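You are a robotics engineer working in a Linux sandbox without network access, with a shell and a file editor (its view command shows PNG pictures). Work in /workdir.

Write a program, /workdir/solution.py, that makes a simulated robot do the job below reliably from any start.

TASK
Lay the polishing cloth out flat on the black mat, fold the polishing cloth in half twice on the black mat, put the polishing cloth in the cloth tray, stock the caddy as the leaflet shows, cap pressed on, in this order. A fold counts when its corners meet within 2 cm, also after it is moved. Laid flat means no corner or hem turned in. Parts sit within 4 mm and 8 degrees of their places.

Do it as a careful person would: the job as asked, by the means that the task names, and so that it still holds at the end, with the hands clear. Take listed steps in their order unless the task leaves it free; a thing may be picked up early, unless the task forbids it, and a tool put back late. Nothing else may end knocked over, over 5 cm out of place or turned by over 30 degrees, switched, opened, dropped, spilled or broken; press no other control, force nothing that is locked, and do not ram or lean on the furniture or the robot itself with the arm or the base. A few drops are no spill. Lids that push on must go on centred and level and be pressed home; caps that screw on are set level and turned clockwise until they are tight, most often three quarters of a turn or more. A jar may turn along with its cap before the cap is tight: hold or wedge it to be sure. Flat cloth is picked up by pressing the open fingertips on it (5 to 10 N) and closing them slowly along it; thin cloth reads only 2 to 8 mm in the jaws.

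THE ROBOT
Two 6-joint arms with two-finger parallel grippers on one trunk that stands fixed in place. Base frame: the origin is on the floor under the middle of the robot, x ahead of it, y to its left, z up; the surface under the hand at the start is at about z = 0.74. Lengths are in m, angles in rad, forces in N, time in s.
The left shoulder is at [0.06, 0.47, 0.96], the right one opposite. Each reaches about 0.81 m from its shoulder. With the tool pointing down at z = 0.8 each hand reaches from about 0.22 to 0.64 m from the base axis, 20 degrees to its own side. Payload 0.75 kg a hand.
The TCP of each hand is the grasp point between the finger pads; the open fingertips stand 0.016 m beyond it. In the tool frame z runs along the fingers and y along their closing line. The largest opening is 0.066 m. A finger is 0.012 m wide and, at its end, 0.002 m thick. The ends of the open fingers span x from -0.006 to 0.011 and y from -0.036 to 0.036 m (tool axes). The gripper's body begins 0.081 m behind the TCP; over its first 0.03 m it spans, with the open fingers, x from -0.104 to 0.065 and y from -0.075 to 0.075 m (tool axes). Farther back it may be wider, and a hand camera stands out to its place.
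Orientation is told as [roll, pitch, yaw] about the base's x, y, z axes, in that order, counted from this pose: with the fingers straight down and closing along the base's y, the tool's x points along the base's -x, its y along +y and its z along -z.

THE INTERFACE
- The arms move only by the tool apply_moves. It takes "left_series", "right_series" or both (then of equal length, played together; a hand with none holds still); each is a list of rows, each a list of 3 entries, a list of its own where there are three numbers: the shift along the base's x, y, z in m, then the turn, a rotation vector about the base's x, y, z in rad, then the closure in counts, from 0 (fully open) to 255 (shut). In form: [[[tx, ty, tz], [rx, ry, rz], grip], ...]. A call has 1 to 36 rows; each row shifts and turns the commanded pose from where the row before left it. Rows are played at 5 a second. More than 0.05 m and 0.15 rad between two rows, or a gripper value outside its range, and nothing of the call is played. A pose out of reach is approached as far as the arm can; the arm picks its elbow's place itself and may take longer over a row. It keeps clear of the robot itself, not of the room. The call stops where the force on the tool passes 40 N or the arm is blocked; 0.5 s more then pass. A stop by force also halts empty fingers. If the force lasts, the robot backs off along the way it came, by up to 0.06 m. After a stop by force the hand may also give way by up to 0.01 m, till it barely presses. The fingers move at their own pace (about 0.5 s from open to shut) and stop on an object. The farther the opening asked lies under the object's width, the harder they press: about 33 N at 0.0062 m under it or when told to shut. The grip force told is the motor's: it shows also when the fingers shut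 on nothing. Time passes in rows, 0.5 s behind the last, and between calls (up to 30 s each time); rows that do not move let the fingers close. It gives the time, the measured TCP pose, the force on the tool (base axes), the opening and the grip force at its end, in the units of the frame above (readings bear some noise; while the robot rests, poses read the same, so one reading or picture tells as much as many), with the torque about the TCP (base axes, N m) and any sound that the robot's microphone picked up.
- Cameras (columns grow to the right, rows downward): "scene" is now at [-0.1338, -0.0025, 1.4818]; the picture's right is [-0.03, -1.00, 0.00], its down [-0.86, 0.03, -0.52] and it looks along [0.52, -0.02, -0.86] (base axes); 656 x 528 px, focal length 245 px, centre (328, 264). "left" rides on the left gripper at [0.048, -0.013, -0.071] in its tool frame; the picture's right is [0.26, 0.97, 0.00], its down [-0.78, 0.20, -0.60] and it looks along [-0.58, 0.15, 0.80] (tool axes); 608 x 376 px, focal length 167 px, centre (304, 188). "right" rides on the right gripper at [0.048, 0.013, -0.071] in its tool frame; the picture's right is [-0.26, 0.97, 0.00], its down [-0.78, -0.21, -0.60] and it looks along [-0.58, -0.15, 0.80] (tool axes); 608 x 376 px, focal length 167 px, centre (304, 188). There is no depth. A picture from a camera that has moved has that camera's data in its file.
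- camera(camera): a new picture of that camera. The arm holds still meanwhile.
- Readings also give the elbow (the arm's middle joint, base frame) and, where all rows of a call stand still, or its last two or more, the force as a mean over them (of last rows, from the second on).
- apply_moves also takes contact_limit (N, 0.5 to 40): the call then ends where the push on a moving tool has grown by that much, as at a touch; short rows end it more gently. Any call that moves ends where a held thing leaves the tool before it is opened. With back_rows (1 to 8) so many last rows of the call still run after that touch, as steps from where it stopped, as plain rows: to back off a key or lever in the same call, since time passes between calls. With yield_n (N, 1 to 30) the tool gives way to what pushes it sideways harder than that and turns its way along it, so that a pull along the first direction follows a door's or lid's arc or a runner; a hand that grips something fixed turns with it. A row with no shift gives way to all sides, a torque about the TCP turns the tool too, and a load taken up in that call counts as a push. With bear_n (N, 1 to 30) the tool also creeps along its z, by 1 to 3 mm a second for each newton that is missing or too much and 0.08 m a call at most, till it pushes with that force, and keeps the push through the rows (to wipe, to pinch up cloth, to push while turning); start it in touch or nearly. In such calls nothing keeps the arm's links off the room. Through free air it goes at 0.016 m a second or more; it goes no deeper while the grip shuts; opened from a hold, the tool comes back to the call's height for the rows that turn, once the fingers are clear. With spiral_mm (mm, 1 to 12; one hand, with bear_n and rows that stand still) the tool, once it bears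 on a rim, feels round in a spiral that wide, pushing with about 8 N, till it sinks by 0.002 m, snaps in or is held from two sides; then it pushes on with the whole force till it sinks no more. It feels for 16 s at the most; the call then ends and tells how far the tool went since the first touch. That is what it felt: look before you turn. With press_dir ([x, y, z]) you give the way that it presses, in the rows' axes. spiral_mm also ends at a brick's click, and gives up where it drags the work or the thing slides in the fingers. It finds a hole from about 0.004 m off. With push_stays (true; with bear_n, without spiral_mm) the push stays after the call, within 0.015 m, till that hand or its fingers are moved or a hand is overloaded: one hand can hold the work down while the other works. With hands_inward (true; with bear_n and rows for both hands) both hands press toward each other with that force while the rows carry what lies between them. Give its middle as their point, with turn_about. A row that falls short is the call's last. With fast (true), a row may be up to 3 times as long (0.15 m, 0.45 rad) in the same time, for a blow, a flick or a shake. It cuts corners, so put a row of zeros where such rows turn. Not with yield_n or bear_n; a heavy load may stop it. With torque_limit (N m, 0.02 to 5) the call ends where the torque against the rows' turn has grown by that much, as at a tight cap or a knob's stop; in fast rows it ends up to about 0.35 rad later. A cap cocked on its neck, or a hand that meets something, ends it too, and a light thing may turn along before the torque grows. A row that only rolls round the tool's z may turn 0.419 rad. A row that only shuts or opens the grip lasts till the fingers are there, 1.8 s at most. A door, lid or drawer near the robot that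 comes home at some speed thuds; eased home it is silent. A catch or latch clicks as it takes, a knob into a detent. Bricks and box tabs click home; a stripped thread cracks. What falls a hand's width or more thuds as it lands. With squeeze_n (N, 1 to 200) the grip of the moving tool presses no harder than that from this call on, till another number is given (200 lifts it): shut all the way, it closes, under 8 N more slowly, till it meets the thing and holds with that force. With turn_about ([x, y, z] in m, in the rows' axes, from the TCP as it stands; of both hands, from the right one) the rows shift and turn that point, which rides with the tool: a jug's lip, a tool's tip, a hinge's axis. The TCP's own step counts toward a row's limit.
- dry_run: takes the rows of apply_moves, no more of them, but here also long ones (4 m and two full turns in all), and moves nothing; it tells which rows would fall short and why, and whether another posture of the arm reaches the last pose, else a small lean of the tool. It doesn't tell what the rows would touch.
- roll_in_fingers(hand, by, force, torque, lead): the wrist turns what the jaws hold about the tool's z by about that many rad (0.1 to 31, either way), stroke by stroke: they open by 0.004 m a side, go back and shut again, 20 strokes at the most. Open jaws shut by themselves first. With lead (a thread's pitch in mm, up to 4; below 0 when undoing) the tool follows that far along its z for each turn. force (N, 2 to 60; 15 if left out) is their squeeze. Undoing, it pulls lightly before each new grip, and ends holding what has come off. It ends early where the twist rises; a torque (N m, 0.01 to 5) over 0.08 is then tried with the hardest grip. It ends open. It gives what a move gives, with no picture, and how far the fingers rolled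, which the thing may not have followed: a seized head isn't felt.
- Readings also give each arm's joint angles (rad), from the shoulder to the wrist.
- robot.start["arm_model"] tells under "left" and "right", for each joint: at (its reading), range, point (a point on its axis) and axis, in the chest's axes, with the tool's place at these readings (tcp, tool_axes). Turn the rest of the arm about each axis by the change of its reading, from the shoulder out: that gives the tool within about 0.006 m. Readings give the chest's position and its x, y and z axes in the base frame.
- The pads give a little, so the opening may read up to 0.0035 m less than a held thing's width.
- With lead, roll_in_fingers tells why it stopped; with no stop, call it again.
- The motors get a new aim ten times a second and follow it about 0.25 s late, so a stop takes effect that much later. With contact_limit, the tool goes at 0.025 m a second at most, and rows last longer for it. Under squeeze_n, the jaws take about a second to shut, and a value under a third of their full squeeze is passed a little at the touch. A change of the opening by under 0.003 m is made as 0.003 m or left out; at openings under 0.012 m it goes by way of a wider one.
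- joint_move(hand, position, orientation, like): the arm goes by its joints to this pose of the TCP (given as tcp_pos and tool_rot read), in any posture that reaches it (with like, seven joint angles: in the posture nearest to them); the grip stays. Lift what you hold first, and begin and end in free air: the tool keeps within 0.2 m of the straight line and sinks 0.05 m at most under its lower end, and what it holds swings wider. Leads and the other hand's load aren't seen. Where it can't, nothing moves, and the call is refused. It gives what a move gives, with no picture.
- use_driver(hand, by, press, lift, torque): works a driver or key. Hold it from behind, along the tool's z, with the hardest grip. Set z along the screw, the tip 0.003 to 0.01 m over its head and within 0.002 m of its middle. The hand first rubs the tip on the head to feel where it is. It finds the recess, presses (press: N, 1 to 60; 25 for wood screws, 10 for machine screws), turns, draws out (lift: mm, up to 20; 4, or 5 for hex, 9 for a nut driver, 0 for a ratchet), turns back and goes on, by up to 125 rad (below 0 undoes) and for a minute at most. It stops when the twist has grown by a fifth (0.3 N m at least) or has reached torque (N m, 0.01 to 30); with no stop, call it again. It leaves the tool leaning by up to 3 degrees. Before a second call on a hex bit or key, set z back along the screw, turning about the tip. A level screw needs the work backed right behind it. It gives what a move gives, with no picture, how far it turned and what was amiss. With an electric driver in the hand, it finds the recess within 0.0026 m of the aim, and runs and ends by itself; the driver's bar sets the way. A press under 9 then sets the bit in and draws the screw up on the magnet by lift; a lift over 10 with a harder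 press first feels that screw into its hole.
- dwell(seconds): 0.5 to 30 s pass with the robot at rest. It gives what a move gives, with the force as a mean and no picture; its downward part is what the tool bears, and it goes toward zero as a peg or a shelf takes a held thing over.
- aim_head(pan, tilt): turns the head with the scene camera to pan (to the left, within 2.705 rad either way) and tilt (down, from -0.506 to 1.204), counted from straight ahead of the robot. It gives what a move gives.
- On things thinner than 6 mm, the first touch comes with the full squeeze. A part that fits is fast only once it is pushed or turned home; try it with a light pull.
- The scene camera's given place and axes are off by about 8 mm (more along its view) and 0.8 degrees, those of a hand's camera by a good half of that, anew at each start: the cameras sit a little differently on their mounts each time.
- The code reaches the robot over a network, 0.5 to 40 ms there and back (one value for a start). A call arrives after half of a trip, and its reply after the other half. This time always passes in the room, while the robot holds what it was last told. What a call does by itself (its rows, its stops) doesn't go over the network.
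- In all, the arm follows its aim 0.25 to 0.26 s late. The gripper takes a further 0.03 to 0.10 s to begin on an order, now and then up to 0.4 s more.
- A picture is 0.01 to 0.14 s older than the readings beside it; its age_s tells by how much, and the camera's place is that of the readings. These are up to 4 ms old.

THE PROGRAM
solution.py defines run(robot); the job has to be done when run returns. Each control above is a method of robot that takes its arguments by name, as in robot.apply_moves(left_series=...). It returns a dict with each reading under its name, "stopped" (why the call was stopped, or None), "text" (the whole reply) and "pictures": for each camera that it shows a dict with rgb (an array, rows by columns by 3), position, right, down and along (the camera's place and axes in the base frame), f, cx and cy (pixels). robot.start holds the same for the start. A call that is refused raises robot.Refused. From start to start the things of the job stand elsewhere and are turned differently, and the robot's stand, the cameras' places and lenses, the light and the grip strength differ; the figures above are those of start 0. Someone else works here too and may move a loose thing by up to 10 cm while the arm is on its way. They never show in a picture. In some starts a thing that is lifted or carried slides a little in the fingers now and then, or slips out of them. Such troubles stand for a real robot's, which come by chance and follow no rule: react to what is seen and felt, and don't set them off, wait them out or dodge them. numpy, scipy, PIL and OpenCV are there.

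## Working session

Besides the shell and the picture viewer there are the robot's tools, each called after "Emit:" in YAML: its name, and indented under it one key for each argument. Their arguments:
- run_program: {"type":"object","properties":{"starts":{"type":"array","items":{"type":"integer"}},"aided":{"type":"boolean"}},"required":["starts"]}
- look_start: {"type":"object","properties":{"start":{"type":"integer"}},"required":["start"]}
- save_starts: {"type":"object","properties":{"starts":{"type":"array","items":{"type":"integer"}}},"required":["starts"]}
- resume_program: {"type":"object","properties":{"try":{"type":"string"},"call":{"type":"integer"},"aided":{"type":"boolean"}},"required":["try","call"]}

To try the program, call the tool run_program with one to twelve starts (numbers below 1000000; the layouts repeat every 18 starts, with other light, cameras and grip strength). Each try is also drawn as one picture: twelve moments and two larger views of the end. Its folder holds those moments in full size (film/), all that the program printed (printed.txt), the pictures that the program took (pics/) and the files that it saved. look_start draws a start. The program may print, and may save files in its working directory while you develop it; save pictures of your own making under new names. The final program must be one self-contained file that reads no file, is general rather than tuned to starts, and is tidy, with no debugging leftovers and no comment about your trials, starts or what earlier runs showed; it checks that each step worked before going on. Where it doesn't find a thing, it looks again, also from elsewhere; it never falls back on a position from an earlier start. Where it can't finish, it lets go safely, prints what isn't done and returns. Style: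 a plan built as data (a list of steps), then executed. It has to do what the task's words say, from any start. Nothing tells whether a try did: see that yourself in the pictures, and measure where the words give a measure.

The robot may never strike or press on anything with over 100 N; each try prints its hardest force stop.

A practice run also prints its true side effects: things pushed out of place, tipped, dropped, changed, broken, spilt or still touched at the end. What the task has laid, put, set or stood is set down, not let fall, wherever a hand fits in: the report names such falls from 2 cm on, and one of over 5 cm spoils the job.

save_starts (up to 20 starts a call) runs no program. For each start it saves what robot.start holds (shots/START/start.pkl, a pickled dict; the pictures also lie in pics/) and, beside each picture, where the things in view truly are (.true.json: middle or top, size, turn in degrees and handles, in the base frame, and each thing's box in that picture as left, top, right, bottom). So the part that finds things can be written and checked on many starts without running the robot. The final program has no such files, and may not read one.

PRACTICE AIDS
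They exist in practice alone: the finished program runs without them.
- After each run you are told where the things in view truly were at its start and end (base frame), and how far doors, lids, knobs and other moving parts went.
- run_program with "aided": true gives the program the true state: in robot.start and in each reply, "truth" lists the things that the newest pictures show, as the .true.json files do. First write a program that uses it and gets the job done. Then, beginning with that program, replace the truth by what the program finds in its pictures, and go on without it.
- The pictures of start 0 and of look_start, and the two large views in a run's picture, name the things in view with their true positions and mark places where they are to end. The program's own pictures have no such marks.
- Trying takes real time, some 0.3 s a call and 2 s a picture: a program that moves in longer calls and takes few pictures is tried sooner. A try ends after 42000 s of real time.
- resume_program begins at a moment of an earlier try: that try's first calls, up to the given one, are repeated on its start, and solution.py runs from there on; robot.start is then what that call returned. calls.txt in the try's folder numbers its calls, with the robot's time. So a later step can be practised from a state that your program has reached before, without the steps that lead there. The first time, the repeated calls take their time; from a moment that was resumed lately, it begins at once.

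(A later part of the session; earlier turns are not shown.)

Emit:
run_program:
  starts: [1,6,10,12,15,16,2,13,3]
  aided: true

```text
start 1: the program ran to its end; ended at 229 s after 143 calls; force stops 0; side effects: none; picture: runs/023_start1/film.png
truly, at the start (base frame, m): polishing cloth middle [0.363, 0.262, 0.742], its own corners [[0.219, 0.43, 0.741], [0.197, 0.129, 0.738], [0.5, 0.102, 0.744], [0.522, 0.401, 0.741]], 100% lying open; black mat top [0.455, -0.05, 0.742], turned -90.0 degrees; cloth tray top [0.397, -0.404, 0.744], turned -90.0 degrees; cleaning caddy middle [0.551, 0.267, 0.756], turned -114.0 degrees; dropper bottle middle [0.555, -0.472, 0.78], turned 18.0 degrees; dust blower middle [0.697, -0.512, 0.797], turned 58.0 degrees; swab tube middle [0.541, -0.601, 0.78], turned 134.0 degrees; dropper cap middle [0.569, -0.357, 0.75], turned -67.0 degrees; cloth tray middle [0.397, -0.404, 0.752], turned -90.0 degrees
truly, at the end (base frame, m): polishing cloth middle [0.406, -0.413, 0.755], its own corners [[0.335, -0.365, 0.745], [0.345, -0.372, 0.745], [0.357, -0.368, 0.745], [0.354, -0.341, 0.745]], 27% lying open; black mat top [0.455, -0.05, 0.742], turned -90.0 degrees; cloth tray top [0.397, -0.404, 0.744], turned -90.0 degrees; cleaning caddy middle [0.551, 0.267, 0.756], turned -114.0 degrees; dropper bottle middle [0.555, -0.472, 0.78], turned 18.0 degrees; dust blower middle [0.697, -0.512, 0.797], turned 58.0 degrees; swab tube middle [0.541, -0.601, 0.78], turned 134.0 degrees; dropper cap middle [0.569, -0.357, 0.75], turned -67.0 degrees; cloth tray middle [0.397, -0.404, 0.752], turned -90.0 degrees
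variant 2
  pinch l w2.3 r w2.3
  halves ([102, 141], [-124, 141]) ([115, 151], [-116, 146])
  span 0.262
fold1 99 0.763 WORST 39 [[9, 27], [7, 38]]
  pinch l w2.3 r w2.5
  halves ([119, 120], [-133, -120, 127, 133]) ([175, 187], [])
  span 0.129
fold2 122 0.779 WORST 83 [[-18, -22], [2, -37], [10, 14], [6, 46]]
  pinch r w2.1
tray 143 0.788 WORST 32 [[-13, -4], [-3, -11], [9, -6], [6, 21]]

start 6: the program ran to its end; ended at 224 s after 146 calls; force stops 0; side effects: none; picture: runs/023_start6/film.png
truly, at the start (base frame, m): polishing cloth middle [0.333, 0.284, 0.739], its own corners [[0.195, 0.444, 0.712], [0.194, 0.141, 0.707], [0.476, 0.131, 0.744], [0.481, 0.433, 0.741]], 100% lying open; black mat top [0.455, -0.05, 0.742], turned -90.0 degrees; cloth tray top [0.365, -0.395, 0.744], turned -90.0 degrees; cleaning caddy middle [0.591, 0.314, 0.756], turned 40.0 degrees; dropper bottle middle [0.611, -0.399, 0.78], turned -141.0 degrees; dust blower middle [0.501, -0.579, 0.797], turned -57.0 degrees; swab tube middle [0.602, -0.299, 0.78], turned -66.0 degrees; dropper cap middle [0.647, -0.464, 0.75], turned -48.0 degrees; cloth tray middle [0.365, -0.395, 0.752], turned -90.0 degrees
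truly, at the end (base frame, m): polishing cloth middle [0.373, -0.307, 0.76], its own corners [[0.333, -0.445, 0.746], [0.381, -0.204, 0.753], [0.375, -0.163, 0.743], [0.305, -0.315, 0.745]], 30% lying open; black mat top [0.455, -0.05, 0.742], turned -90.0 degrees; cloth tray top [0.365, -0.395, 0.744], turned -90.0 degrees; cleaning caddy middle [0.591, 0.314, 0.756], turned 40.0 degrees; dropper bottle middle [0.611, -0.399, 0.78], turned -141.0 degrees; dust blower middle [0.501, -0.579, 0.797], turned -57.0 degrees; swab tube middle [0.602, -0.299, 0.78], turned -66.0 degrees; dropper cap middle [0.647, -0.464, 0.75], turned -48.0 degrees; cloth tray middle [0.365, -0.395, 0.752], turned -90.0 degrees
variant 1
  pinch l w2.3 r w2.3
  halves ([123, 144], [-123, 144]) ([118, 133], [-118, 131])
  span 0.267
fold1 104 0.761 WORST 34 [[9, 32], [12, 32]]
  pinch l w2.0 r w2.3
  halves ([133, 102], [-157, -134, 133, 140]) ([139, 159], [])
  span 0.134
fold2 127 0.776 WORST 96 [[-38, -43], [26, -46], [15, 43], [-4, 45]]
  pinch r w2.3
tray 146 0.794 WORST 43 [[-6, 41]]

start 10: the program ran to its end; ended at 227 s after 140 calls; force stops 0; side effects: none; picture: runs/023_start10/film.png
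truly, at the start (base frame, m): polishing cloth middle [0.418, 0.292, 0.743], its own corners [[0.298, 0.476, 0.741], [0.238, 0.181, 0.741], [0.534, 0.117, 0.744], [0.588, 0.389, 0.744]], 100% lying open; black mat top [0.455, -0.05, 0.742], turned -90.0 degrees; cloth tray top [0.408, -0.408, 0.744], turned -95.0 degrees; cleaning caddy middle [0.598, 0.298, 0.756], turned 126.0 degrees; dropper bottle middle [0.617, -0.411, 0.78], turned 164.0 degrees; dust blower middle [0.481, -0.591, 0.797], turned -20.0 degrees; swab tube middle [0.666, -0.576, 0.78], turned 98.0 degrees; dropper cap middle [0.685, -0.323, 0.75], turned 83.0 degrees; cloth tray middle [0.408, -0.408, 0.752], turned -95.0 degrees
truly, at the end (base frame, m): polishing cloth middle [0.419, -0.421, 0.753], its own corners [[0.319, -0.418, 0.745], [0.366, -0.399, 0.745], [0.334, -0.372, 0.748], [0.351, -0.339, 0.745]], 31% lying open; black mat top [0.455, -0.05, 0.742], turned -90.0 degrees; cloth tray top [0.408, -0.408, 0.744], turned -95.0 degrees; cleaning caddy middle [0.598, 0.298, 0.756], turned 126.0 degrees; dropper bottle middle [0.617, -0.411, 0.78], turned 164.0 degrees; dust blower middle [0.481, -0.591, 0.797], turned -20.0 degrees; swab tube middle [0.666, -0.576, 0.78], turned 98.0 degrees; dropper cap middle [0.685, -0.323, 0.75], turned 83.0 degrees; cloth tray middle [0.408, -0.408, 0.752], turned -95.0 degrees
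variant 2
  pinch l w2.0 r w2.3
  halves ([120, 123], [-122, 144]) ([188, 126], [-121, 124])
  span 0.255
fold1 98 0.76 WORST 41 [[20, 3], [22, 35]]
   [call 105 stopped: stopped in row 6 (right hand): the held thing left the tool; the commanded pose is now the measured one]
  pinch l w2.3 r w3.5
  halves (None, [-156, -115, 139, 140]) ([137, 164], [151])
  span 0.128
fold2 120 0.781 WORST 97 [[-40, -35], [34, -34], [4, 16], [2, 53]]
   [call 127 stopped: stopped in row 6 (right hand): the held thing left the tool; the commanded pose is now the measured one]
  pinch r w2.3
tray 140 0.774 WORST 85 [[-24, -36], [23, -17], [-8, 10], [9, 43]]

start 12: the program ran to its end; ended at 266 s after 163 calls; force stops 0; side effects: none; picture: runs/023_start12/film.png
truly, at the start (base frame, m): polishing cloth middle [0.349, 0.283, 0.74], its own corners [[0.189, 0.424, 0.716], [0.208, 0.123, 0.741], [0.51, 0.147, 0.742], [0.481, 0.448, 0.741]], 100% lying open; black mat top [0.455, -0.1, 0.742], turned -90.0 degrees; cloth tray top [0.368, -0.452, 0.744], turned -88.0 degrees; cleaning caddy middle [0.593, 0.322, 0.756], turned -171.0 degrees; dropper bottle middle [0.646, -0.459, 0.78], turned 123.0 degrees; dust blower middle [0.528, -0.578, 0.797], turned 176.0 degrees; swab tube middle [0.45, -0.627, 0.78], turned -31.0 degrees; cloth tray middle [0.368, -0.452, 0.752], turned -88.0 degrees
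truly, at the end (base frame, m): polishing cloth middle [0.378, -0.442, 0.758], its own corners [[0.265, -0.545, 0.745], [0.395, -0.367, 0.745], [0.291, -0.413, 0.746], [0.288, -0.373, 0.745]], 33% lying open; black mat top [0.455, -0.1, 0.742], turned -90.0 degrees; cloth tray top [0.368, -0.452, 0.744], turned -88.0 degrees; cleaning caddy middle [0.593, 0.322, 0.756], turned -171.0 degrees; dropper bottle middle [0.646, -0.459, 0.78], turned 123.0 degrees; dust blower middle [0.528, -0.578, 0.797], turned 176.0 degrees; swab tube middle [0.45, -0.627, 0.78], turned -31.0 degrees; dropper cap middle [0.686, -0.524, 0.75], turned -96.0 degrees; cloth tray middle [0.368, -0.452, 0.752], turned -88.0 degrees
variant 0
   [call 45 stopped: stopped in row 6 (left hand): the held thing left the tool; the commanded pose is now the measured one]
  pinch l w2.2 r w2.4
  halves ([130, 128], [-136, 130]) ([132, 138], [-132, 135])
  span 0.261
fold1 117 0.763 WORST 21 [[2, 21], [3, 13]]
  pinch l w2.8 r w2.1
  halves (None, [-149, -122, 132, 150]) ([188, 186], [])
  span 0.134
fold2 143 0.78 WORST 30 [[13, 27]]
  pinch r w3.8
tray 163 0.797 WORST 40 [[-3, 40]]

start 15: the program ran to its end; ended at 244 s after 154 calls; force stops 0; side effects: none; picture: runs/023_start15/film.png
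truly, at the start (base frame, m): polishing cloth middle [0.346, 0.282, 0.74], its own corners [[0.213, 0.46, 0.741], [0.192, 0.161, 0.704], [0.47, 0.111, 0.744], [0.513, 0.411, 0.741]], 100% lying open; black mat top [0.455, -0.05, 0.742], turned -90.0 degrees; cloth tray top [0.393, -0.436, 0.744], turned -88.0 degrees; cleaning caddy middle [0.597, 0.25, 0.756], turned 102.0 degrees; dropper bottle middle [0.652, -0.333, 0.78], turned -154.0 degrees; dust blower middle [0.711, -0.5, 0.797], turned -66.0 degrees; swab tube middle [0.629, -0.405, 0.78], turned 26.0 degrees; dropper cap middle [0.553, -0.335, 0.75], turned 77.0 degrees; cloth tray middle [0.393, -0.436, 0.752], turned -88.0 degrees
truly, at the end (base frame, m): polishing cloth middle [0.384, -0.436, 0.76], its own corners [[0.308, -0.364, 0.745], [0.307, -0.453, 0.745], [0.33, -0.381, 0.745], [0.376, -0.343, 0.745]], 30% lying open; black mat top [0.455, -0.05, 0.742], turned -90.0 degrees; cloth tray top [0.393, -0.436, 0.744], turned -88.0 degrees; cleaning caddy middle [0.597, 0.25, 0.756], turned 102.0 degrees; dropper bottle middle [0.652, -0.333, 0.78], turned -154.0 degrees; dust blower middle [0.711, -0.5, 0.797], turned -66.0 degrees; swab tube middle [0.629, -0.405, 0.78], turned 26.0 degrees; dropper cap middle [0.553, -0.335, 0.75], turned 77.0 degrees; cloth tray middle [0.393, -0.436, 0.752], turned -88.0 degrees
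variant 2
  pinch l w2.2 r w2.2
  halves ([113, 130], [-123, 141]) ([119, 148], [-120, 147])
  span 0.262
fold1 104 0.757 WORST 43 [[5, 29], [7, 42]]
  pinch l w2.2 r w2.5
  halves (None, [-147, -132, 134, 144]) ([171, 170], [])
  span 0.137
fold2 131 0.776 WORST 93 [[53, -21], [41, 83], [-10, 17]]
  pinch r w2.5
tray 154 0.797 WORST 89 [[-22, 21], [-23, -68], [0, 4], [46, 42]]

start 16: the program ran to its end; ended at 249 s after 160 calls; force stops 0; side effects: none; picture: runs/023_start16/film.png
truly, at the start (base frame, m): polishing cloth middle [0.349, 0.298, 0.741], its own corners [[0.213, 0.473, 0.741], [0.188, 0.173, 0.714], [0.477, 0.131, 0.744], [0.514, 0.428, 0.741]], 100% lying open; black mat top [0.455, -0.05, 0.742], turned -90.0 degrees; cloth tray top [0.378, -0.414, 0.744], turned -90.0 degrees; cleaning caddy middle [0.566, 0.367, 0.756], turned -122.0 degrees; dropper bottle middle [0.564, -0.343, 0.78], turned -120.0 degrees; dust blower middle [0.555, -0.435, 0.797], turned -102.0 degrees; swab tube middle [0.662, -0.397, 0.78], turned -64.0 degrees; dropper cap middle [0.672, -0.5, 0.75], turned 95.0 degrees; cloth tray middle [0.378, -0.414, 0.752], turned -90.0 degrees
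truly, at the end (base frame, m): polishing cloth middle [0.386, -0.334, 0.761], its own corners [[0.387, -0.479, 0.745], [0.358, -0.202, 0.753], [0.328, -0.238, 0.743], [0.307, -0.385, 0.745]], 29% lying open; black mat top [0.455, -0.05, 0.742], turned -90.0 degrees; cloth tray top [0.378, -0.414, 0.744], turned -90.0 degrees; cleaning caddy middle [0.566, 0.367, 0.756], turned -122.0 degrees; dropper bottle middle [0.564, -0.343, 0.78], turned -120.0 degrees; dust blower middle [0.555, -0.435, 0.797], turned -102.0 degrees; swab tube middle [0.662, -0.397, 0.78], turned -64.0 degrees; dropper cap middle [0.672, -0.5, 0.75], turned 95.0 degrees; cloth tray middle [0.378, -0.414, 0.752], turned -90.0 degrees
variant 1
  pinch l w2.4 r w2.1
  halves ([114, 139], [-123, 140]) ([132, 135], [-134, 132])
  span 0.262
fold1 116 0.758 WORST 37 [[17, 10], [17, 33]]
  pinch l w2.1 r w2.7
  halves (None, [-158, -131, 132, 138]) ([158, 161], [])
  span 0.13
fold2 139 0.776 WORST 88 [[-30, -41], [5, -34], [27, 23], [-1, 53]]
  pinch r w2.1
tray 160 0.793 WORST 48 [[-30, -36]]

start 2: the program ran to its end; ended at 233 s after 151 calls; force stops 0; side effects: none; picture: runs/023_start2/film.png
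truly, at the start (base frame, m): polishing cloth middle [0.363, 0.294, 0.754], its own corners [[0.311, 0.366, 0.741], [0.277, 0.201, 0.745], [0.458, 0.208, 0.755], [0.456, 0.375, 0.741]], 37% lying open; black mat top [0.455, -0.05, 0.742], turned -90.0 degrees; cloth tray top [0.396, -0.436, 0.744], turned -90.0 degrees; cleaning caddy middle [0.557, 0.181, 0.757], turned -103.0 degrees; dropper bottle middle [0.67, -0.318, 0.78], turned 177.0 degrees; dust blower middle [0.609, -0.573, 0.797], turned 76.0 degrees; swab tube middle [0.404, -0.581, 0.78], turned -71.0 degrees; dropper cap middle [0.636, -0.372, 0.75], turned -178.0 degrees; cloth tray middle [0.396, -0.436, 0.752], turned -90.0 degrees
truly, at the end (base frame, m): polishing cloth middle [0.417, -0.394, 0.76], its own corners [[0.366, -0.541, 0.745], [0.417, -0.264, 0.741], [0.404, -0.388, 0.753], [0.293, -0.385, 0.745]], 35% lying open; black mat top [0.455, -0.05, 0.742], turned -90.0 degrees; cloth tray top [0.396, -0.436, 0.744], turned -90.0 degrees; cleaning caddy middle [0.557, 0.181, 0.757], turned -103.0 degrees; dropper bottle middle [0.67, -0.318, 0.78], turned 177.0 degrees; dust blower middle [0.609, -0.573, 0.797], turned 76.0 degrees; swab tube middle [0.404, -0.581, 0.78], turned -71.0 degrees; dropper cap middle [0.636, -0.372, 0.75], turned -178.0 degrees; cloth tray middle [0.396, -0.436, 0.752], turned -90.0 degrees
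variant 0
  pinch l w2.4 r w2.4
  halves ([103, 109], [-113, 144]) ([110, 133], [-107, 120])
  span 0.265
fold1 110 0.758 WORST 43 [[28, 5], [27, 33]]
   [call 116 stopped: stopped in row 6 (right hand): the held thing left the tool; the commanded pose is now the measured one]
  pinch l w2.1 r w2.1
  halves (None, [-170, -131, 124, 135]) ([124, 185], [-167])
  span 0.128
fold2 131 0.851 WORST 38 [[-37, 10]]
  pinch r w3.2
tray 151 0.807 WORST 9000 []

start 13: the program ran to its end; ended at 251 s after 159 calls; force stops 0; side effects: none; picture: runs/023_start13/film.png
truly, at the start (base frame, m): polishing cloth middle [0.355, 0.367, 0.74], its own corners [[0.24, 0.557, 0.741], [0.191, 0.264, 0.702], [0.462, 0.185, 0.742], [0.533, 0.479, 0.741]], 100% lying open; black mat top [0.455, -0.05, 0.742], turned -90.0 degrees; cloth tray top [0.408, -0.308, 0.745], turned 87.0 degrees; cleaning caddy middle [0.537, 0.284, 0.756], turned -101.0 degrees; dropper bottle middle [0.512, -0.464, 0.78], turned 158.0 degrees; dust blower middle [0.656, -0.552, 0.797], turned 6.0 degrees; swab tube middle [0.441, -0.505, 0.78], turned -87.0 degrees; dropper cap middle [0.684, -0.435, 0.75], turned 91.0 degrees; cloth tray middle [0.408, -0.308, 0.753], turned 87.0 degrees
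truly, at the end (base frame, m): polishing cloth middle [0.422, -0.309, 0.756], its own corners [[0.304, -0.44, 0.743], [0.425, -0.201, 0.781], [0.405, -0.326, 0.747], [0.348, -0.213, 0.747]], 41% lying open; black mat top [0.455, -0.05, 0.742], turned -90.0 degrees; cloth tray top [0.408, -0.308, 0.745], turned 87.0 degrees; cleaning caddy middle [0.537, 0.284, 0.756], turned -101.0 degrees; dropper bottle middle [0.512, -0.464, 0.78], turned 158.0 degrees; dust blower middle [0.656, -0.552, 0.797], turned 6.0 degrees; swab tube middle [0.441, -0.505, 0.78], turned -87.0 degrees; dropper cap middle [0.684, -0.435, 0.75], turned 91.0 degrees; cloth tray middle [0.408, -0.308, 0.753], turned 87.0 degrees
variant 0
  pinch l w2.4 r w2.0
  halves ([122, 128], [-123, 140]) ([130, 130], [-132, 128])
  span 0.262
fold1 110 0.757 WORST 43 [[22, -3], [20, 38]]
  pinch l w2.0 r w2.0
  halves (None, [-163, -132, 135, 135]) ([164, 178], [])
  span 0.132
fold2 134 0.786 WORST 16 [[-6, 15]]
  pinch r w2.4
tray 159 0.805 WORST 85 [[-77, -13]]

start 3: the program ran to its end; ended at 228 s after 149 calls; force stops 0; side effects: none; picture: runs/023_start3/film.png
truly, at the start (base frame, m): polishing cloth middle [0.396, 0.272, 0.743], its own corners [[0.224, 0.409, 0.741], [0.261, 0.109, 0.743], [0.56, 0.15, 0.751], [0.527, 0.436, 0.741]], 100% lying open; black mat top [0.455, -0.05, 0.742], turned -90.0 degrees; cloth tray top [0.388, -0.415, 0.744], turned -90.0 degrees; cleaning caddy middle [0.555, 0.283, 0.756], turned -100.0 degrees; dropper bottle middle [0.709, -0.347, 0.78], turned -117.0 degrees; dust blower middle [0.411, -0.589, 0.797], turned 131.0 degrees; swab tube middle [0.656, -0.523, 0.78], turned -160.0 degrees; dropper cap middle [0.55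, -0.29, 0.75], turned 29.0 degrees; cloth tray middle [0.388, -0.415, 0.752], turned -90.0 degrees
truly, at the end (base frame, m): polishing cloth middle [0.363, -0.429, 0.759], its own corners [[0.363, -0.414, 0.745], [0.42, -0.429, 0.745], [0.32, -0.389, 0.747], [0.314, -0.398, 0.747]], 26% lying open; black mat top [0.455, -0.05, 0.742], turned -90.0 degrees; cloth tray top [0.388, -0.415, 0.744], turned -90.0 degrees; cleaning caddy middle [0.555, 0.283, 0.756], turned -100.0 degrees; dropper bottle middle [0.709, -0.347, 0.78], turned -117.0 degrees; dust blower middle [0.411, -0.589, 0.797], turned 131.0 degrees; swab tube middle [0.656, -0.523, 0.78], turned -160.0 degrees; dropper cap middle [0.55, -0.29, 0.75], turned 29.0 degrees; cloth tray middle [0.388, -0.415, 0.752], turned -90.0 degrees
variant 1
   [call 83 stopped: stopped in row 6 (right hand): the held thing left the tool; the commanded pose is now the measured one]
  pinch l w2.5 r w2.5
  halves ([118, 130], [-117, 131]) ([121, 133], [-121, 131])
  span 0.26
fold1 104 0.774 WORST 42 [[11, 18], [11, 41]]
   [call 113 stopped: stopped in row 6 (right hand): the held thing left the tool; the commanded pose is now the measured one]
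  pinch l w2.3 r w1.7
  halves ([110, 103], [-161, -131, 134, 142]) ([188, 186], [])
  span 0.127
fold2 128 0.778 WORST 91 [[91, 2], [-4, 14]]
  pinch r w4.9
tray 149 0.792 WORST 59 [[9, -6], [66, -21], [-34, 18], [-40, 9]]
```

```bash
cd /workdir; ls dev dev/src runs; wc -l dev/src/*
```

```text
dev:
build.py
c1.py
c10.py
c11.py
c12.py
c13.py
c2.py
c3.py
c4.py
c5.py
c6.py
c7.py
c8.py
c9.py
c9b.py
cl.py
dbg.py
lib.py
old
poses.pkl
sheet.py
src
t1.py
t2.py
t3.py
x1.py
x10.py
x11.py
x12.py
x13.py
x14.py
x15.py
x16.py
x2.py
x3.py
x4.py
x5.py
x6.py
x7.py
x8.py
x9.py
xh.py
zl.py
zoom.py

dev/src:
00_base.py
10_arm.py
20_calib.py
25_survey.py
30_see.py
40_cloth.py

runs:
002_start0
003_start0
004_start0
004_start20
004_start35
005_start0
005_start6
006_start24
006_start42
006_start6
006_start60
007_start23
007_start41
007_start5
007_start59
007_start77
007_start95
008_start23
008_start41
008_start5
008_start59
008_start77
009_start1
009_start12
009_start3
009_start5
009_start6
009_start8
010_start5
011_start5
012_start12
012_start13
012_start2
012_start3
012_start6
012_start9
013_start5
014_start5
015_start12
015_start2
015_start3
015_start6
015_start9
016_start12
016_start21
016_start3
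016_start30
016_start39
016_start48
017_start1
017_start13
017_start3
017_start4
017_start7
017_start9
018_start9
019_start9
020_start0
020_start11
020_start13
020_start14
020_start17
020_start2
020_start5
020_start7
020_start8
020_start9
021_start13
021_start14
021_start5
021_start9
022_start5
023_start1
023_start10
023_start12
023_start13
023_start15
023_start16
023_start2
023_start3
023_start6
   80 dev/src/00_base.py
  325 dev/src/10_arm.py
  191 dev/src/20_calib.py
   69 dev/src/25_survey.py
  145 dev/src/30_see.py
  314 dev/src/40_cloth.py
 1124 total
```

```bash
cd /workdir; cat dev/src/00_base.py dev/src/10_arm.py
```

```text
"""Fold the polishing cloth, put it in its tray and stock the cleaning caddy."""
import itertools
from dataclasses import dataclass

import cv2
import numpy as np
from scipy import ndimage
from scipy.optimize import least_squares
from scipy.spatial.transform import Rotation

TABLE = 0.74
MAT_TOP = TABLE + 0.002
MAT_SIDE = 0.42
UP = np.array([0.0, 0.0, 1.0])
HANDS = ("left", "right")


class Failed(Exception):
    """A step that did not work."""


# ---------------------------------------------------------------- geometry

def rot_z(a):
    c, s = np.cos(a), np.sin(a)
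    return np.array([[c, -s, 0.0], [s, c, 0.0], [0.0, 0.0, 1.0]])


def rot_y(a):
    c, s = np.cos(a), np.sin(a)
    return np.array([[c, 0.0, s], [0.0, 1.0, 0.0], [-s, 0.0, c]])


def turn(vector):
    return cv2.Rodrigues(np.asarray(vector, float))[0]


def turn_vector(matrix):
    return Rotation.from_matrix(matrix).as_rotvec()


def unit(v):
    v = np.asarray(v, float)
    return v / max(np.linalg.norm(v), 1e-12)


def wrap(a):
    return (a + np.pi) % (2 * np.pi) - np.pi


def bearing(v):
    return np.arctan2(v[1], v[0])


def heading(a):
    return np.array([np.cos(a), np.sin(a), 0.0])


def quarters(yaw):
    """The four ways of a square turned by `yaw`: back, right, ahead, left."""
    return np.array([heading(yaw + k * np.pi / 2) for k in (2, 3, 0, 1)])


def at_height(p, z):
    return np.array([p[0], p[1], z])


def apart(a, b):
    """Level distance of two places."""
    return float(np.hypot(a[0] - b[0], a[1] - b[1]))


FINGERS_DOWN = np.diag([-1.0, 1.0, -1.0])


def tool_axes(yaw, lean=0.0):
    """Fingers closing level, across the way `yaw`, and leaning that way by `lean`."""
    return rot_z(yaw) @ rot_y(-lean) @ FINGERS_DOWN


# ---------------------------------------------------------------- arms

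UPPER_ARM = np.array([0.05955, 0.0, 0.3])
FOREARM = 0.3
HAND_LENGTH = 0.1997
JOINT_LOW = np.array([-3.0, -1.75, 0.36, -3.0, -1.75, -2.98])
JOINT_HIGH = np.array([3.0, 1.19, 3.04, 3.0, 2.12, 2.98])
JOINT_PLAY = np.array([2.0, 8.5, 6.0, 1.0, 2.0, 3.5]) * 1e-3
JOINT_STIFFNESS = np.array([90.0, 205.0, 265.0, 45.0, 105.0, 20.0])
ARM_ERROR_SPREAD = np.r_[[0.008] * 3, [0.006] * 2, 0.015, 0.008, 0.008, [0.04] * 3,
                         [0.006] * 3, [0.006] * 3]
NO_ERROR = np.zeros(len(ARM_ERROR_SPREAD))
OPENING = 0.066
FINGERTIP = np.array([0.0035, 0.0, 0.016])
# The hand as balls in the tool's frame: x, y, z, radius. A finger's y counts from its pad.
FINGER_BALLS = np.array([[0.003, 0.001, 0.011, 0.005], [0.003, 0.004, -0.002, 0.007],
                         [0.002, 0.008, -0.020, 0.011], [0.0, 0.013, -0.042, 0.018],
                         [0.0, 0.016, -0.066, 0.022]])
HAND_BALLS = np.array([[0.0, 0.048, -0.100, 0.030], [0.0, -0.048, -0.100, 0.030],
                       [0.0, 0.0, -0.105, 0.038], [0.052, 0.0, -0.078, 0.022],
                       [-0.050, 0.0, -0.135, 0.030], [-0.095, 0.012, -0.125, 0.032],
                       [-0.095, -0.012, -0.125, 0.032], [0.0, 0.0, -0.150, 0.040]])


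def read_axes(angles):
    return Rotation.from_euler("xyz", angles).as_matrix() @ FINGERS_DOWN


def picture_axes(picture):
    u, _, v = np.linalg.svd(np.stack([picture["right"], picture["down"], picture["along"]], 1))
    return u @ v


class Arm:
    """Kinematics of one arm. `error` holds the shoulder's shift and tilt, the joints'
    offsets and the shift and turn of the camera's mount."""

    def __init__(self, name, start):
        self.name = name
        self.side = 1 if name == "left" else -1
        self.shoulder = np.add(start["chest position"], start["arm_model"][name]["point"][1])
        self.error = NO_ERROR
        self.lead = np.zeros(6)
        self.push = np.zeros(6)
        self.grip = 0
        self.read(start)
        picture = start["pictures"][name]
        place, axes = self.forward(self.joints, NO_ERROR)
        self.mount = axes.T @ (picture["position"] - place), axes.T @ picture_axes(picture)

    def read(self, reply):
        q, s = reply[self.name + "_joint angles"], -self.side
        self.joints = self.refine(np.array([s * q[0], q[1], q[3], s * q[4], q[5], s * q[6]]),
                                  reply[self.name + "_tcp_pos"],
                                  read_axes(reply[self.name + "_tool_rot"]))
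        self.width = reply[self.name + "_width"]
        self.force = np.array(reply[self.name + "_contact_force"])

    def refine(self, joints, place, axes):
        """Coarse joint readings, sharpened by the pose read with them."""
        def miss(q):
            p, r = self.forward(q, NO_ERROR)
            return np.r_[p - place, 0.2 * turn_vector(r @ axes.T)]
        now = miss(joints)
        slope = np.stack([(miss(joints + d) - now) / 1e-5 for d in 1e-5 * np.eye(6)], 1)
        return joints - np.linalg.solve(slope.T @ slope + 1e-3 * np.eye(6), slope.T @ now)

    def chain(self, joints, error=None):
        """Elbow, wrist and the tool's axes."""
        e = self.error if error is None else error
        q = joints + e[5:11]
        waist = turn([e[3], e[4], 0.0]) @ rot_z(q[0])
        elbow = self.shoulder + e[:3] + waist @ rot_y(q[1]) @ UPPER_ARM
        forearm = waist @ rot_y(q[1] + q[2])
        axes = forearm @ rot_z(q[3]) @ rot_y(q[4]) @ rot_z(q[5])
        return elbow, elbow + FOREARM * forearm[:, 2], axes

    def forward(self, joints, error=None):
        _, wrist, axes = self.chain(joints, error)
        return wrist + HAND_LENGTH * axes[:, 2], axes

    def camera_pose(self, joints, error=None):
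        e = self.error if error is None else error
        place, axes = self.forward(joints, e)
        return place + axes @ (self.mount[0] + e[11:14]), axes @ turn(e[14:17]) @ self.mount[1]

    def inverse(self, place, axes, near=None):
        """Joint readings for a true pose, the wrist unrolled or else nearest to `near`."""
        e = self.error
        base = turn([e[3], e[4], 0.0])
        wrist = base.T @ (place - HAND_LENGTH * axes[:, 2] - self.shoulder - e[:3])
        upper, span = np.linalg.norm(UPPER_ARM), np.linalg.norm(wrist)
        cosine = (span ** 2 - upper ** 2 - FOREARM ** 2) / (2 * upper * FOREARM)
        if abs(cosine) >= 1:
            return None
        bend, crook = np.arccos(cosine), np.arctan2(UPPER_ARM[0], UPPER_ARM[2])
        waist = bearing(wrist)
        lift = (np.arctan2(np.hypot(wrist[0], wrist[1]), wrist[2]) - crook
                - np.arctan2(FOREARM * np.sin(bend), upper + FOREARM * cosine))
        m = (base @ rot_z(waist) @ rot_y(lift + bend + crook)).T @ axes
        roll, pitch = np.arctan2(m[1, 2], m[0, 2]), np.arccos(np.clip(m[2, 2], -1, 1))
        options = []
        for r, p in ((roll, pitch), (wrap(roll + np.pi), -pitch)):
            rest = (rot_z(r) @ rot_y(p)).T @ m
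            options.append(np.array([waist, lift, bend + crook, r, p, bearing(rest[:, 0])]) - e[5:11])
        best = min(options, key=lambda q: abs(q[3] - (0.0 if near is None else near[3])))
        return best if (best > JOINT_LOW).all() and (best < JOINT_HIGH).all() else None

    @property
    def pose(self):
        return self.forward(self.joints)

    @property
    def place(self):
        return self.pose[0]

    @property
    def tip(self):
        place, axes = self.pose
        return place + axes @ FINGERTIP

    def give(self, force, offset):
        """How far the soft joints give when the tool's point `offset` pushes with `force`."""
        poses = [self.forward(self.joints + d) for d in np.r_[np.zeros((1, 6)), 1e-5 * np.eye(6)]]
        points = np.array([place + axes @ offset for place, axes in poses])
        return (points[1:] - points[0]) @ force / 1e-5 / JOINT_STIFFNESS

    def balls(self, joints, width):
        """Middles and radii of balls that fill the fingers, the hand and the forearm."""
        elbow, wrist, axes = self.chain(joints)
        finger = FINGER_BALLS + [0.0, width / 2, 0.0, 0.0]
        hand = np.r_[finger, finger * [1, -1, 1, 1], HAND_BALLS]
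        middles = wrist + (hand[:, :3] + [0.0, 0.0, HAND_LENGTH]) @ axes.T
        return np.r_[middles, np.linspace(wrist, elbow, 6)], np.r_[hand[:, 3], [0.05] * 6]

    def outward(self, place):
        return bearing(np.asarray(place)[:2] - self.shoulder[:2])

    def strain(self, pose):
        """Grows as a pose nears full stretch, a straight wrist or a joint's end."""
        q = self.inverse(*pose)
        if q is None or q[2] < 0.42:
            return np.inf
        return (4 * max(0.0, 0.75 - q[2]) + 4 * max(0.0, 0.4 - q[4]) + 0.2 * abs(q[3])
                + max(0.0, abs(q[5]) - 2.2))

    def within_reach(self, point, axes, offset=FINGERTIP):
        """The pose with the tool's point `offset` at `point`, leaning outward if it has to."""
        hinge = np.cross(heading(self.outward(point)), UP)
        for elbow, lean in itertools.product((0.55, 0.4), np.arange(0.0, 1.0, 0.03)):
            leaning = turn(lean * hinge) @ axes
            joints = self.inverse(point - leaning @ offset, leaning)
            if joints is not None and joints[2] > elbow:
                return point - leaning @ offset, leaning
        raise Failed(f"a place is out of the {self.name} arm's reach")


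def gap_between(a, b):
    """The least gap of two sets of balls."""
    return float((np.linalg.norm(a[0][:, None] - b[0], axis=2) - a[1][:, None] - b[1]).min())


def closure(width):
    return int(round(np.clip(255 * (1 - width / OPENING), 0, 255)))


def blend(a, b, share):
    return a[0] + share * (b[0] - a[0]), turn(share * turn_vector(b[1] @ a[1].T)) @ a[1]


def steps_between(a, b, pace):
    """Rows needed from one pose to the next at `pace` metres a row."""
    spin = np.linalg.norm(turn_vector(b[1] @ a[1].T))
    return max(np.linalg.norm(b[0] - a[0]) / pace, spin / min(0.11, 6 * pace))


class Rig:
    """The robot, moved in true poses."""

    def __init__(self, robot):
        self.robot = robot
        self.arms = {name: Arm(name, robot.start) for name in HANDS}
        self.left, self.right = self.arms["left"], self.arms["right"]
        self.scene_error = np.zeros(6)

    def call(self, control, **arguments):
        try:
            reply = getattr(self.robot, control)(**arguments)
        except self.robot.Refused as refusal:
            raise Failed(f"the robot refused a move ({refusal})") from None
        for arm in self.arms.values():
            arm.read(reply)
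            if reply["stopped"]:
                arm.push, arm.lead = np.zeros(6), np.zeros(6)
        return reply

    def rows(self, arm, path):
        """Rows along a joint path, led by the joints' friction."""
        rows, before = [], arm.joints
        aim = arm.forward(before + arm.lead, NO_ERROR)
        for joints in path:
            arm.lead = np.clip(arm.lead + 8 * (joints - before), -JOINT_PLAY, JOINT_PLAY)
            place, axes = arm.forward(joints + arm.lead, NO_ERROR)
            shift, spin = place - aim[0], turn_vector(axes @ aim[1].T)
            share = min(1.0, 0.0495 / (np.linalg.norm(shift) + 1e-9),
                        0.148 / (np.linalg.norm(spin) + 1e-9))
            rows.append([(share * shift).tolist(), (share * spin).tolist(), arm.grip])
            aim, before = (aim[0] + share * shift, turn(share * spin) @ aim[1]), joints
        return rows

    def play(self, paths, **options):
        """Runs joint paths of equal length; tells why they were stopped, if they were."""
        series = {arm.name + "_series": self.rows(arm, path) for arm, path in paths.items()}
        for first in range(0, len(next(iter(series.values()))), 36):
            part = {name: rows[first:first + 36] for name, rows in series.items()}
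            stopped = self.call("apply_moves", **part, **options)["stopped"]
            if stopped:
                return stopped
        return None

    def follow(self, routes, pace=0.025, **options):
        """Straight lines through each arm's poses, the arms keeping in step."""
        poses = {arm: [arm.pose] + list(route) for arm, route in routes.items()}
        paths = {arm: [arm.joints] for arm in routes}
        for leg in range(len(next(iter(routes.values())))):
            count = max(steps_between(p[leg], p[leg + 1], pace) for p in poses.values())
            count = max(1, int(np.ceil(count - 0.05)))
            for (arm, p), k in itertools.product(poses.items(), range(1, count + 1)):
                joints = arm.inverse(*blend(p[leg], p[leg + 1], k / count), near=paths[arm][-1])
                if joints is None and k == count:
                    raise Failed(f"a place is out of the {arm.name} arm's reach")
                paths[arm].append(paths[arm][-1] if joints is None else joints)
        return self.play({arm: path[1:] for arm, path in paths.items()}, **options)

    def settle(self, goals, within=0.001, tries=4):
        """Corrects what the soft joints have left undone."""
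        for _ in range(tries):
            off = {arm: [goal] for arm, goal in goals.items()
                   if steps_between(arm.pose, goal, within) > 1}
            if not off or self.follow(off):
                break

    def swing(self, goals, pace=0.04):
        """Goes by the joints, through free air."""
        ends = {arm: arm.inverse(*goal) for arm, goal in goals.items()}
        if any(end is None for end in ends.values()):
            raise Failed("a place is out of reach")
        plain = {arm: end for arm, end in ends.items() if min(arm.joints[4], end[4]) > 0.12}
        count = 1
        for arm, end in plain.items():
            poses = [arm.forward(q) for q in np.linspace(arm.joints, end, 9)]
            longest = max(steps_between(a, b, pace) for a, b in zip(poses, poses[1:]))
            count = max(count, int(np.ceil(8 * longest)))
        if plain and self.play({arm: np.linspace(arm.joints, end, count + 1)[1:] for arm, end in plain.items()}):
            raise Failed("a hand was stopped on its way")
        for arm, end in ends.items():
            if arm not in plain or np.abs(arm.joints - end).max() > 0.3:
                self.take_posture(arm, end)

    def take_posture(self, arm, joints):
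        place, axes = arm.forward(joints, NO_ERROR)
        q, s, before = joints.tolist(), -arm.side, arm.joints
        self.call("joint_move", hand=arm.name, position=place.tolist(),
                  orientation=Rotation.from_matrix(axes @ FINGERS_DOWN).as_euler("xyz").tolist(),
                  like=[s * q[0], q[1], 0.0, q[2], s * q[3], q[4], s * q[5]])
        arm.lead = JOINT_PLAY * np.sign(joints - before)
        if np.linalg.norm(arm.place - arm.forward(joints)[0]) > 0.04:
            raise Failed(f"the {arm.name} arm did not arrive")

    def stand(self, closures, **options):
        """Rows that only work the fingers."""
        series = {}
        for arm, values in closures.items():
            series[arm.name + "_series"] = [[[0, 0, 0], [0, 0, 0], int(v)] for v in values]
            arm.grip = int(values[-1])
        return self.call("apply_moves", **series, **options)

    def bear(self, forces, offset=FINGERTIP):
        """Aims the joints so far beyond where they are that the tools push straight, without drift."""
        series = {}
        for arm, force in forces.items():
            push = arm.give(force, offset)
            old, new = (arm.forward(arm.joints + q, NO_ERROR) for q in (arm.push, push))
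            count = int(np.ceil(steps_between(old, new, 0.006))) + 1
            row = [((new[0] - old[0]) / count).tolist(), (turn_vector(new[1] @ old[1].T) / count).tolist(), arm.grip]
            series[arm], arm.push = [row] * count, push
        length = max(map(len, series.values())) + 2
        return self.call("apply_moves", **{
            arm.name + "_series": rows + [[[0, 0, 0], [0, 0, 0], arm.grip]] * (length - len(rows))
            for arm, rows in series.items()})["stopped"]

    def press(self, arms, force, offset=FINGERTIP):
        """Comes down from just above a surface till each tool bears on it with about `force`."""
        asked = dict.fromkeys(arms, 0.0)
        missing = dict.fromkeys(arms, force + 2.0)
        for _ in range(6):
            asked = {arm: asked[arm] + missing[arm] for arm in missing}
            if self.bear({arm: -value * UP for arm, value in asked.items()}, offset):
                raise Failed("a hand struck something")
            missing = {arm: force - arm.force[2] for arm in asked if abs(force - arm.force[2]) > 0.2 * force}
            if not missing:
                break

    def ease(self, arms):
        self.bear({arm: np.zeros(3) for arm in arms})

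    def nudge(self, shifts, closures=None, rows=2):
        """Shifts the commanded poses, whatever the hands touch, while the fingers go to `closures`."""
        series = {}
        for arm, shift in shifts.items():
            last = arm.grip if closures is None else closures
            grips, arm.grip = np.linspace(arm.grip, last, rows + 1)[1:], last
            series[arm.name + "_series"] = [[(shift / rows).tolist(), [0, 0, 0], int(g)] for g in grips]
        return self.call("apply_moves", **series)["stopped"]

    def open_to(self, arms, width):
        self.stand({arm: [closure(width)] * 2 for arm in arms})

    def look(self, arm=None):
        """A picture from a hand's camera, or else from the head's."""
        name = arm.name if arm else "scene"
        picture = self.robot.camera(camera=name)["pictures"][name]
        return View(self, arm, picture)
```

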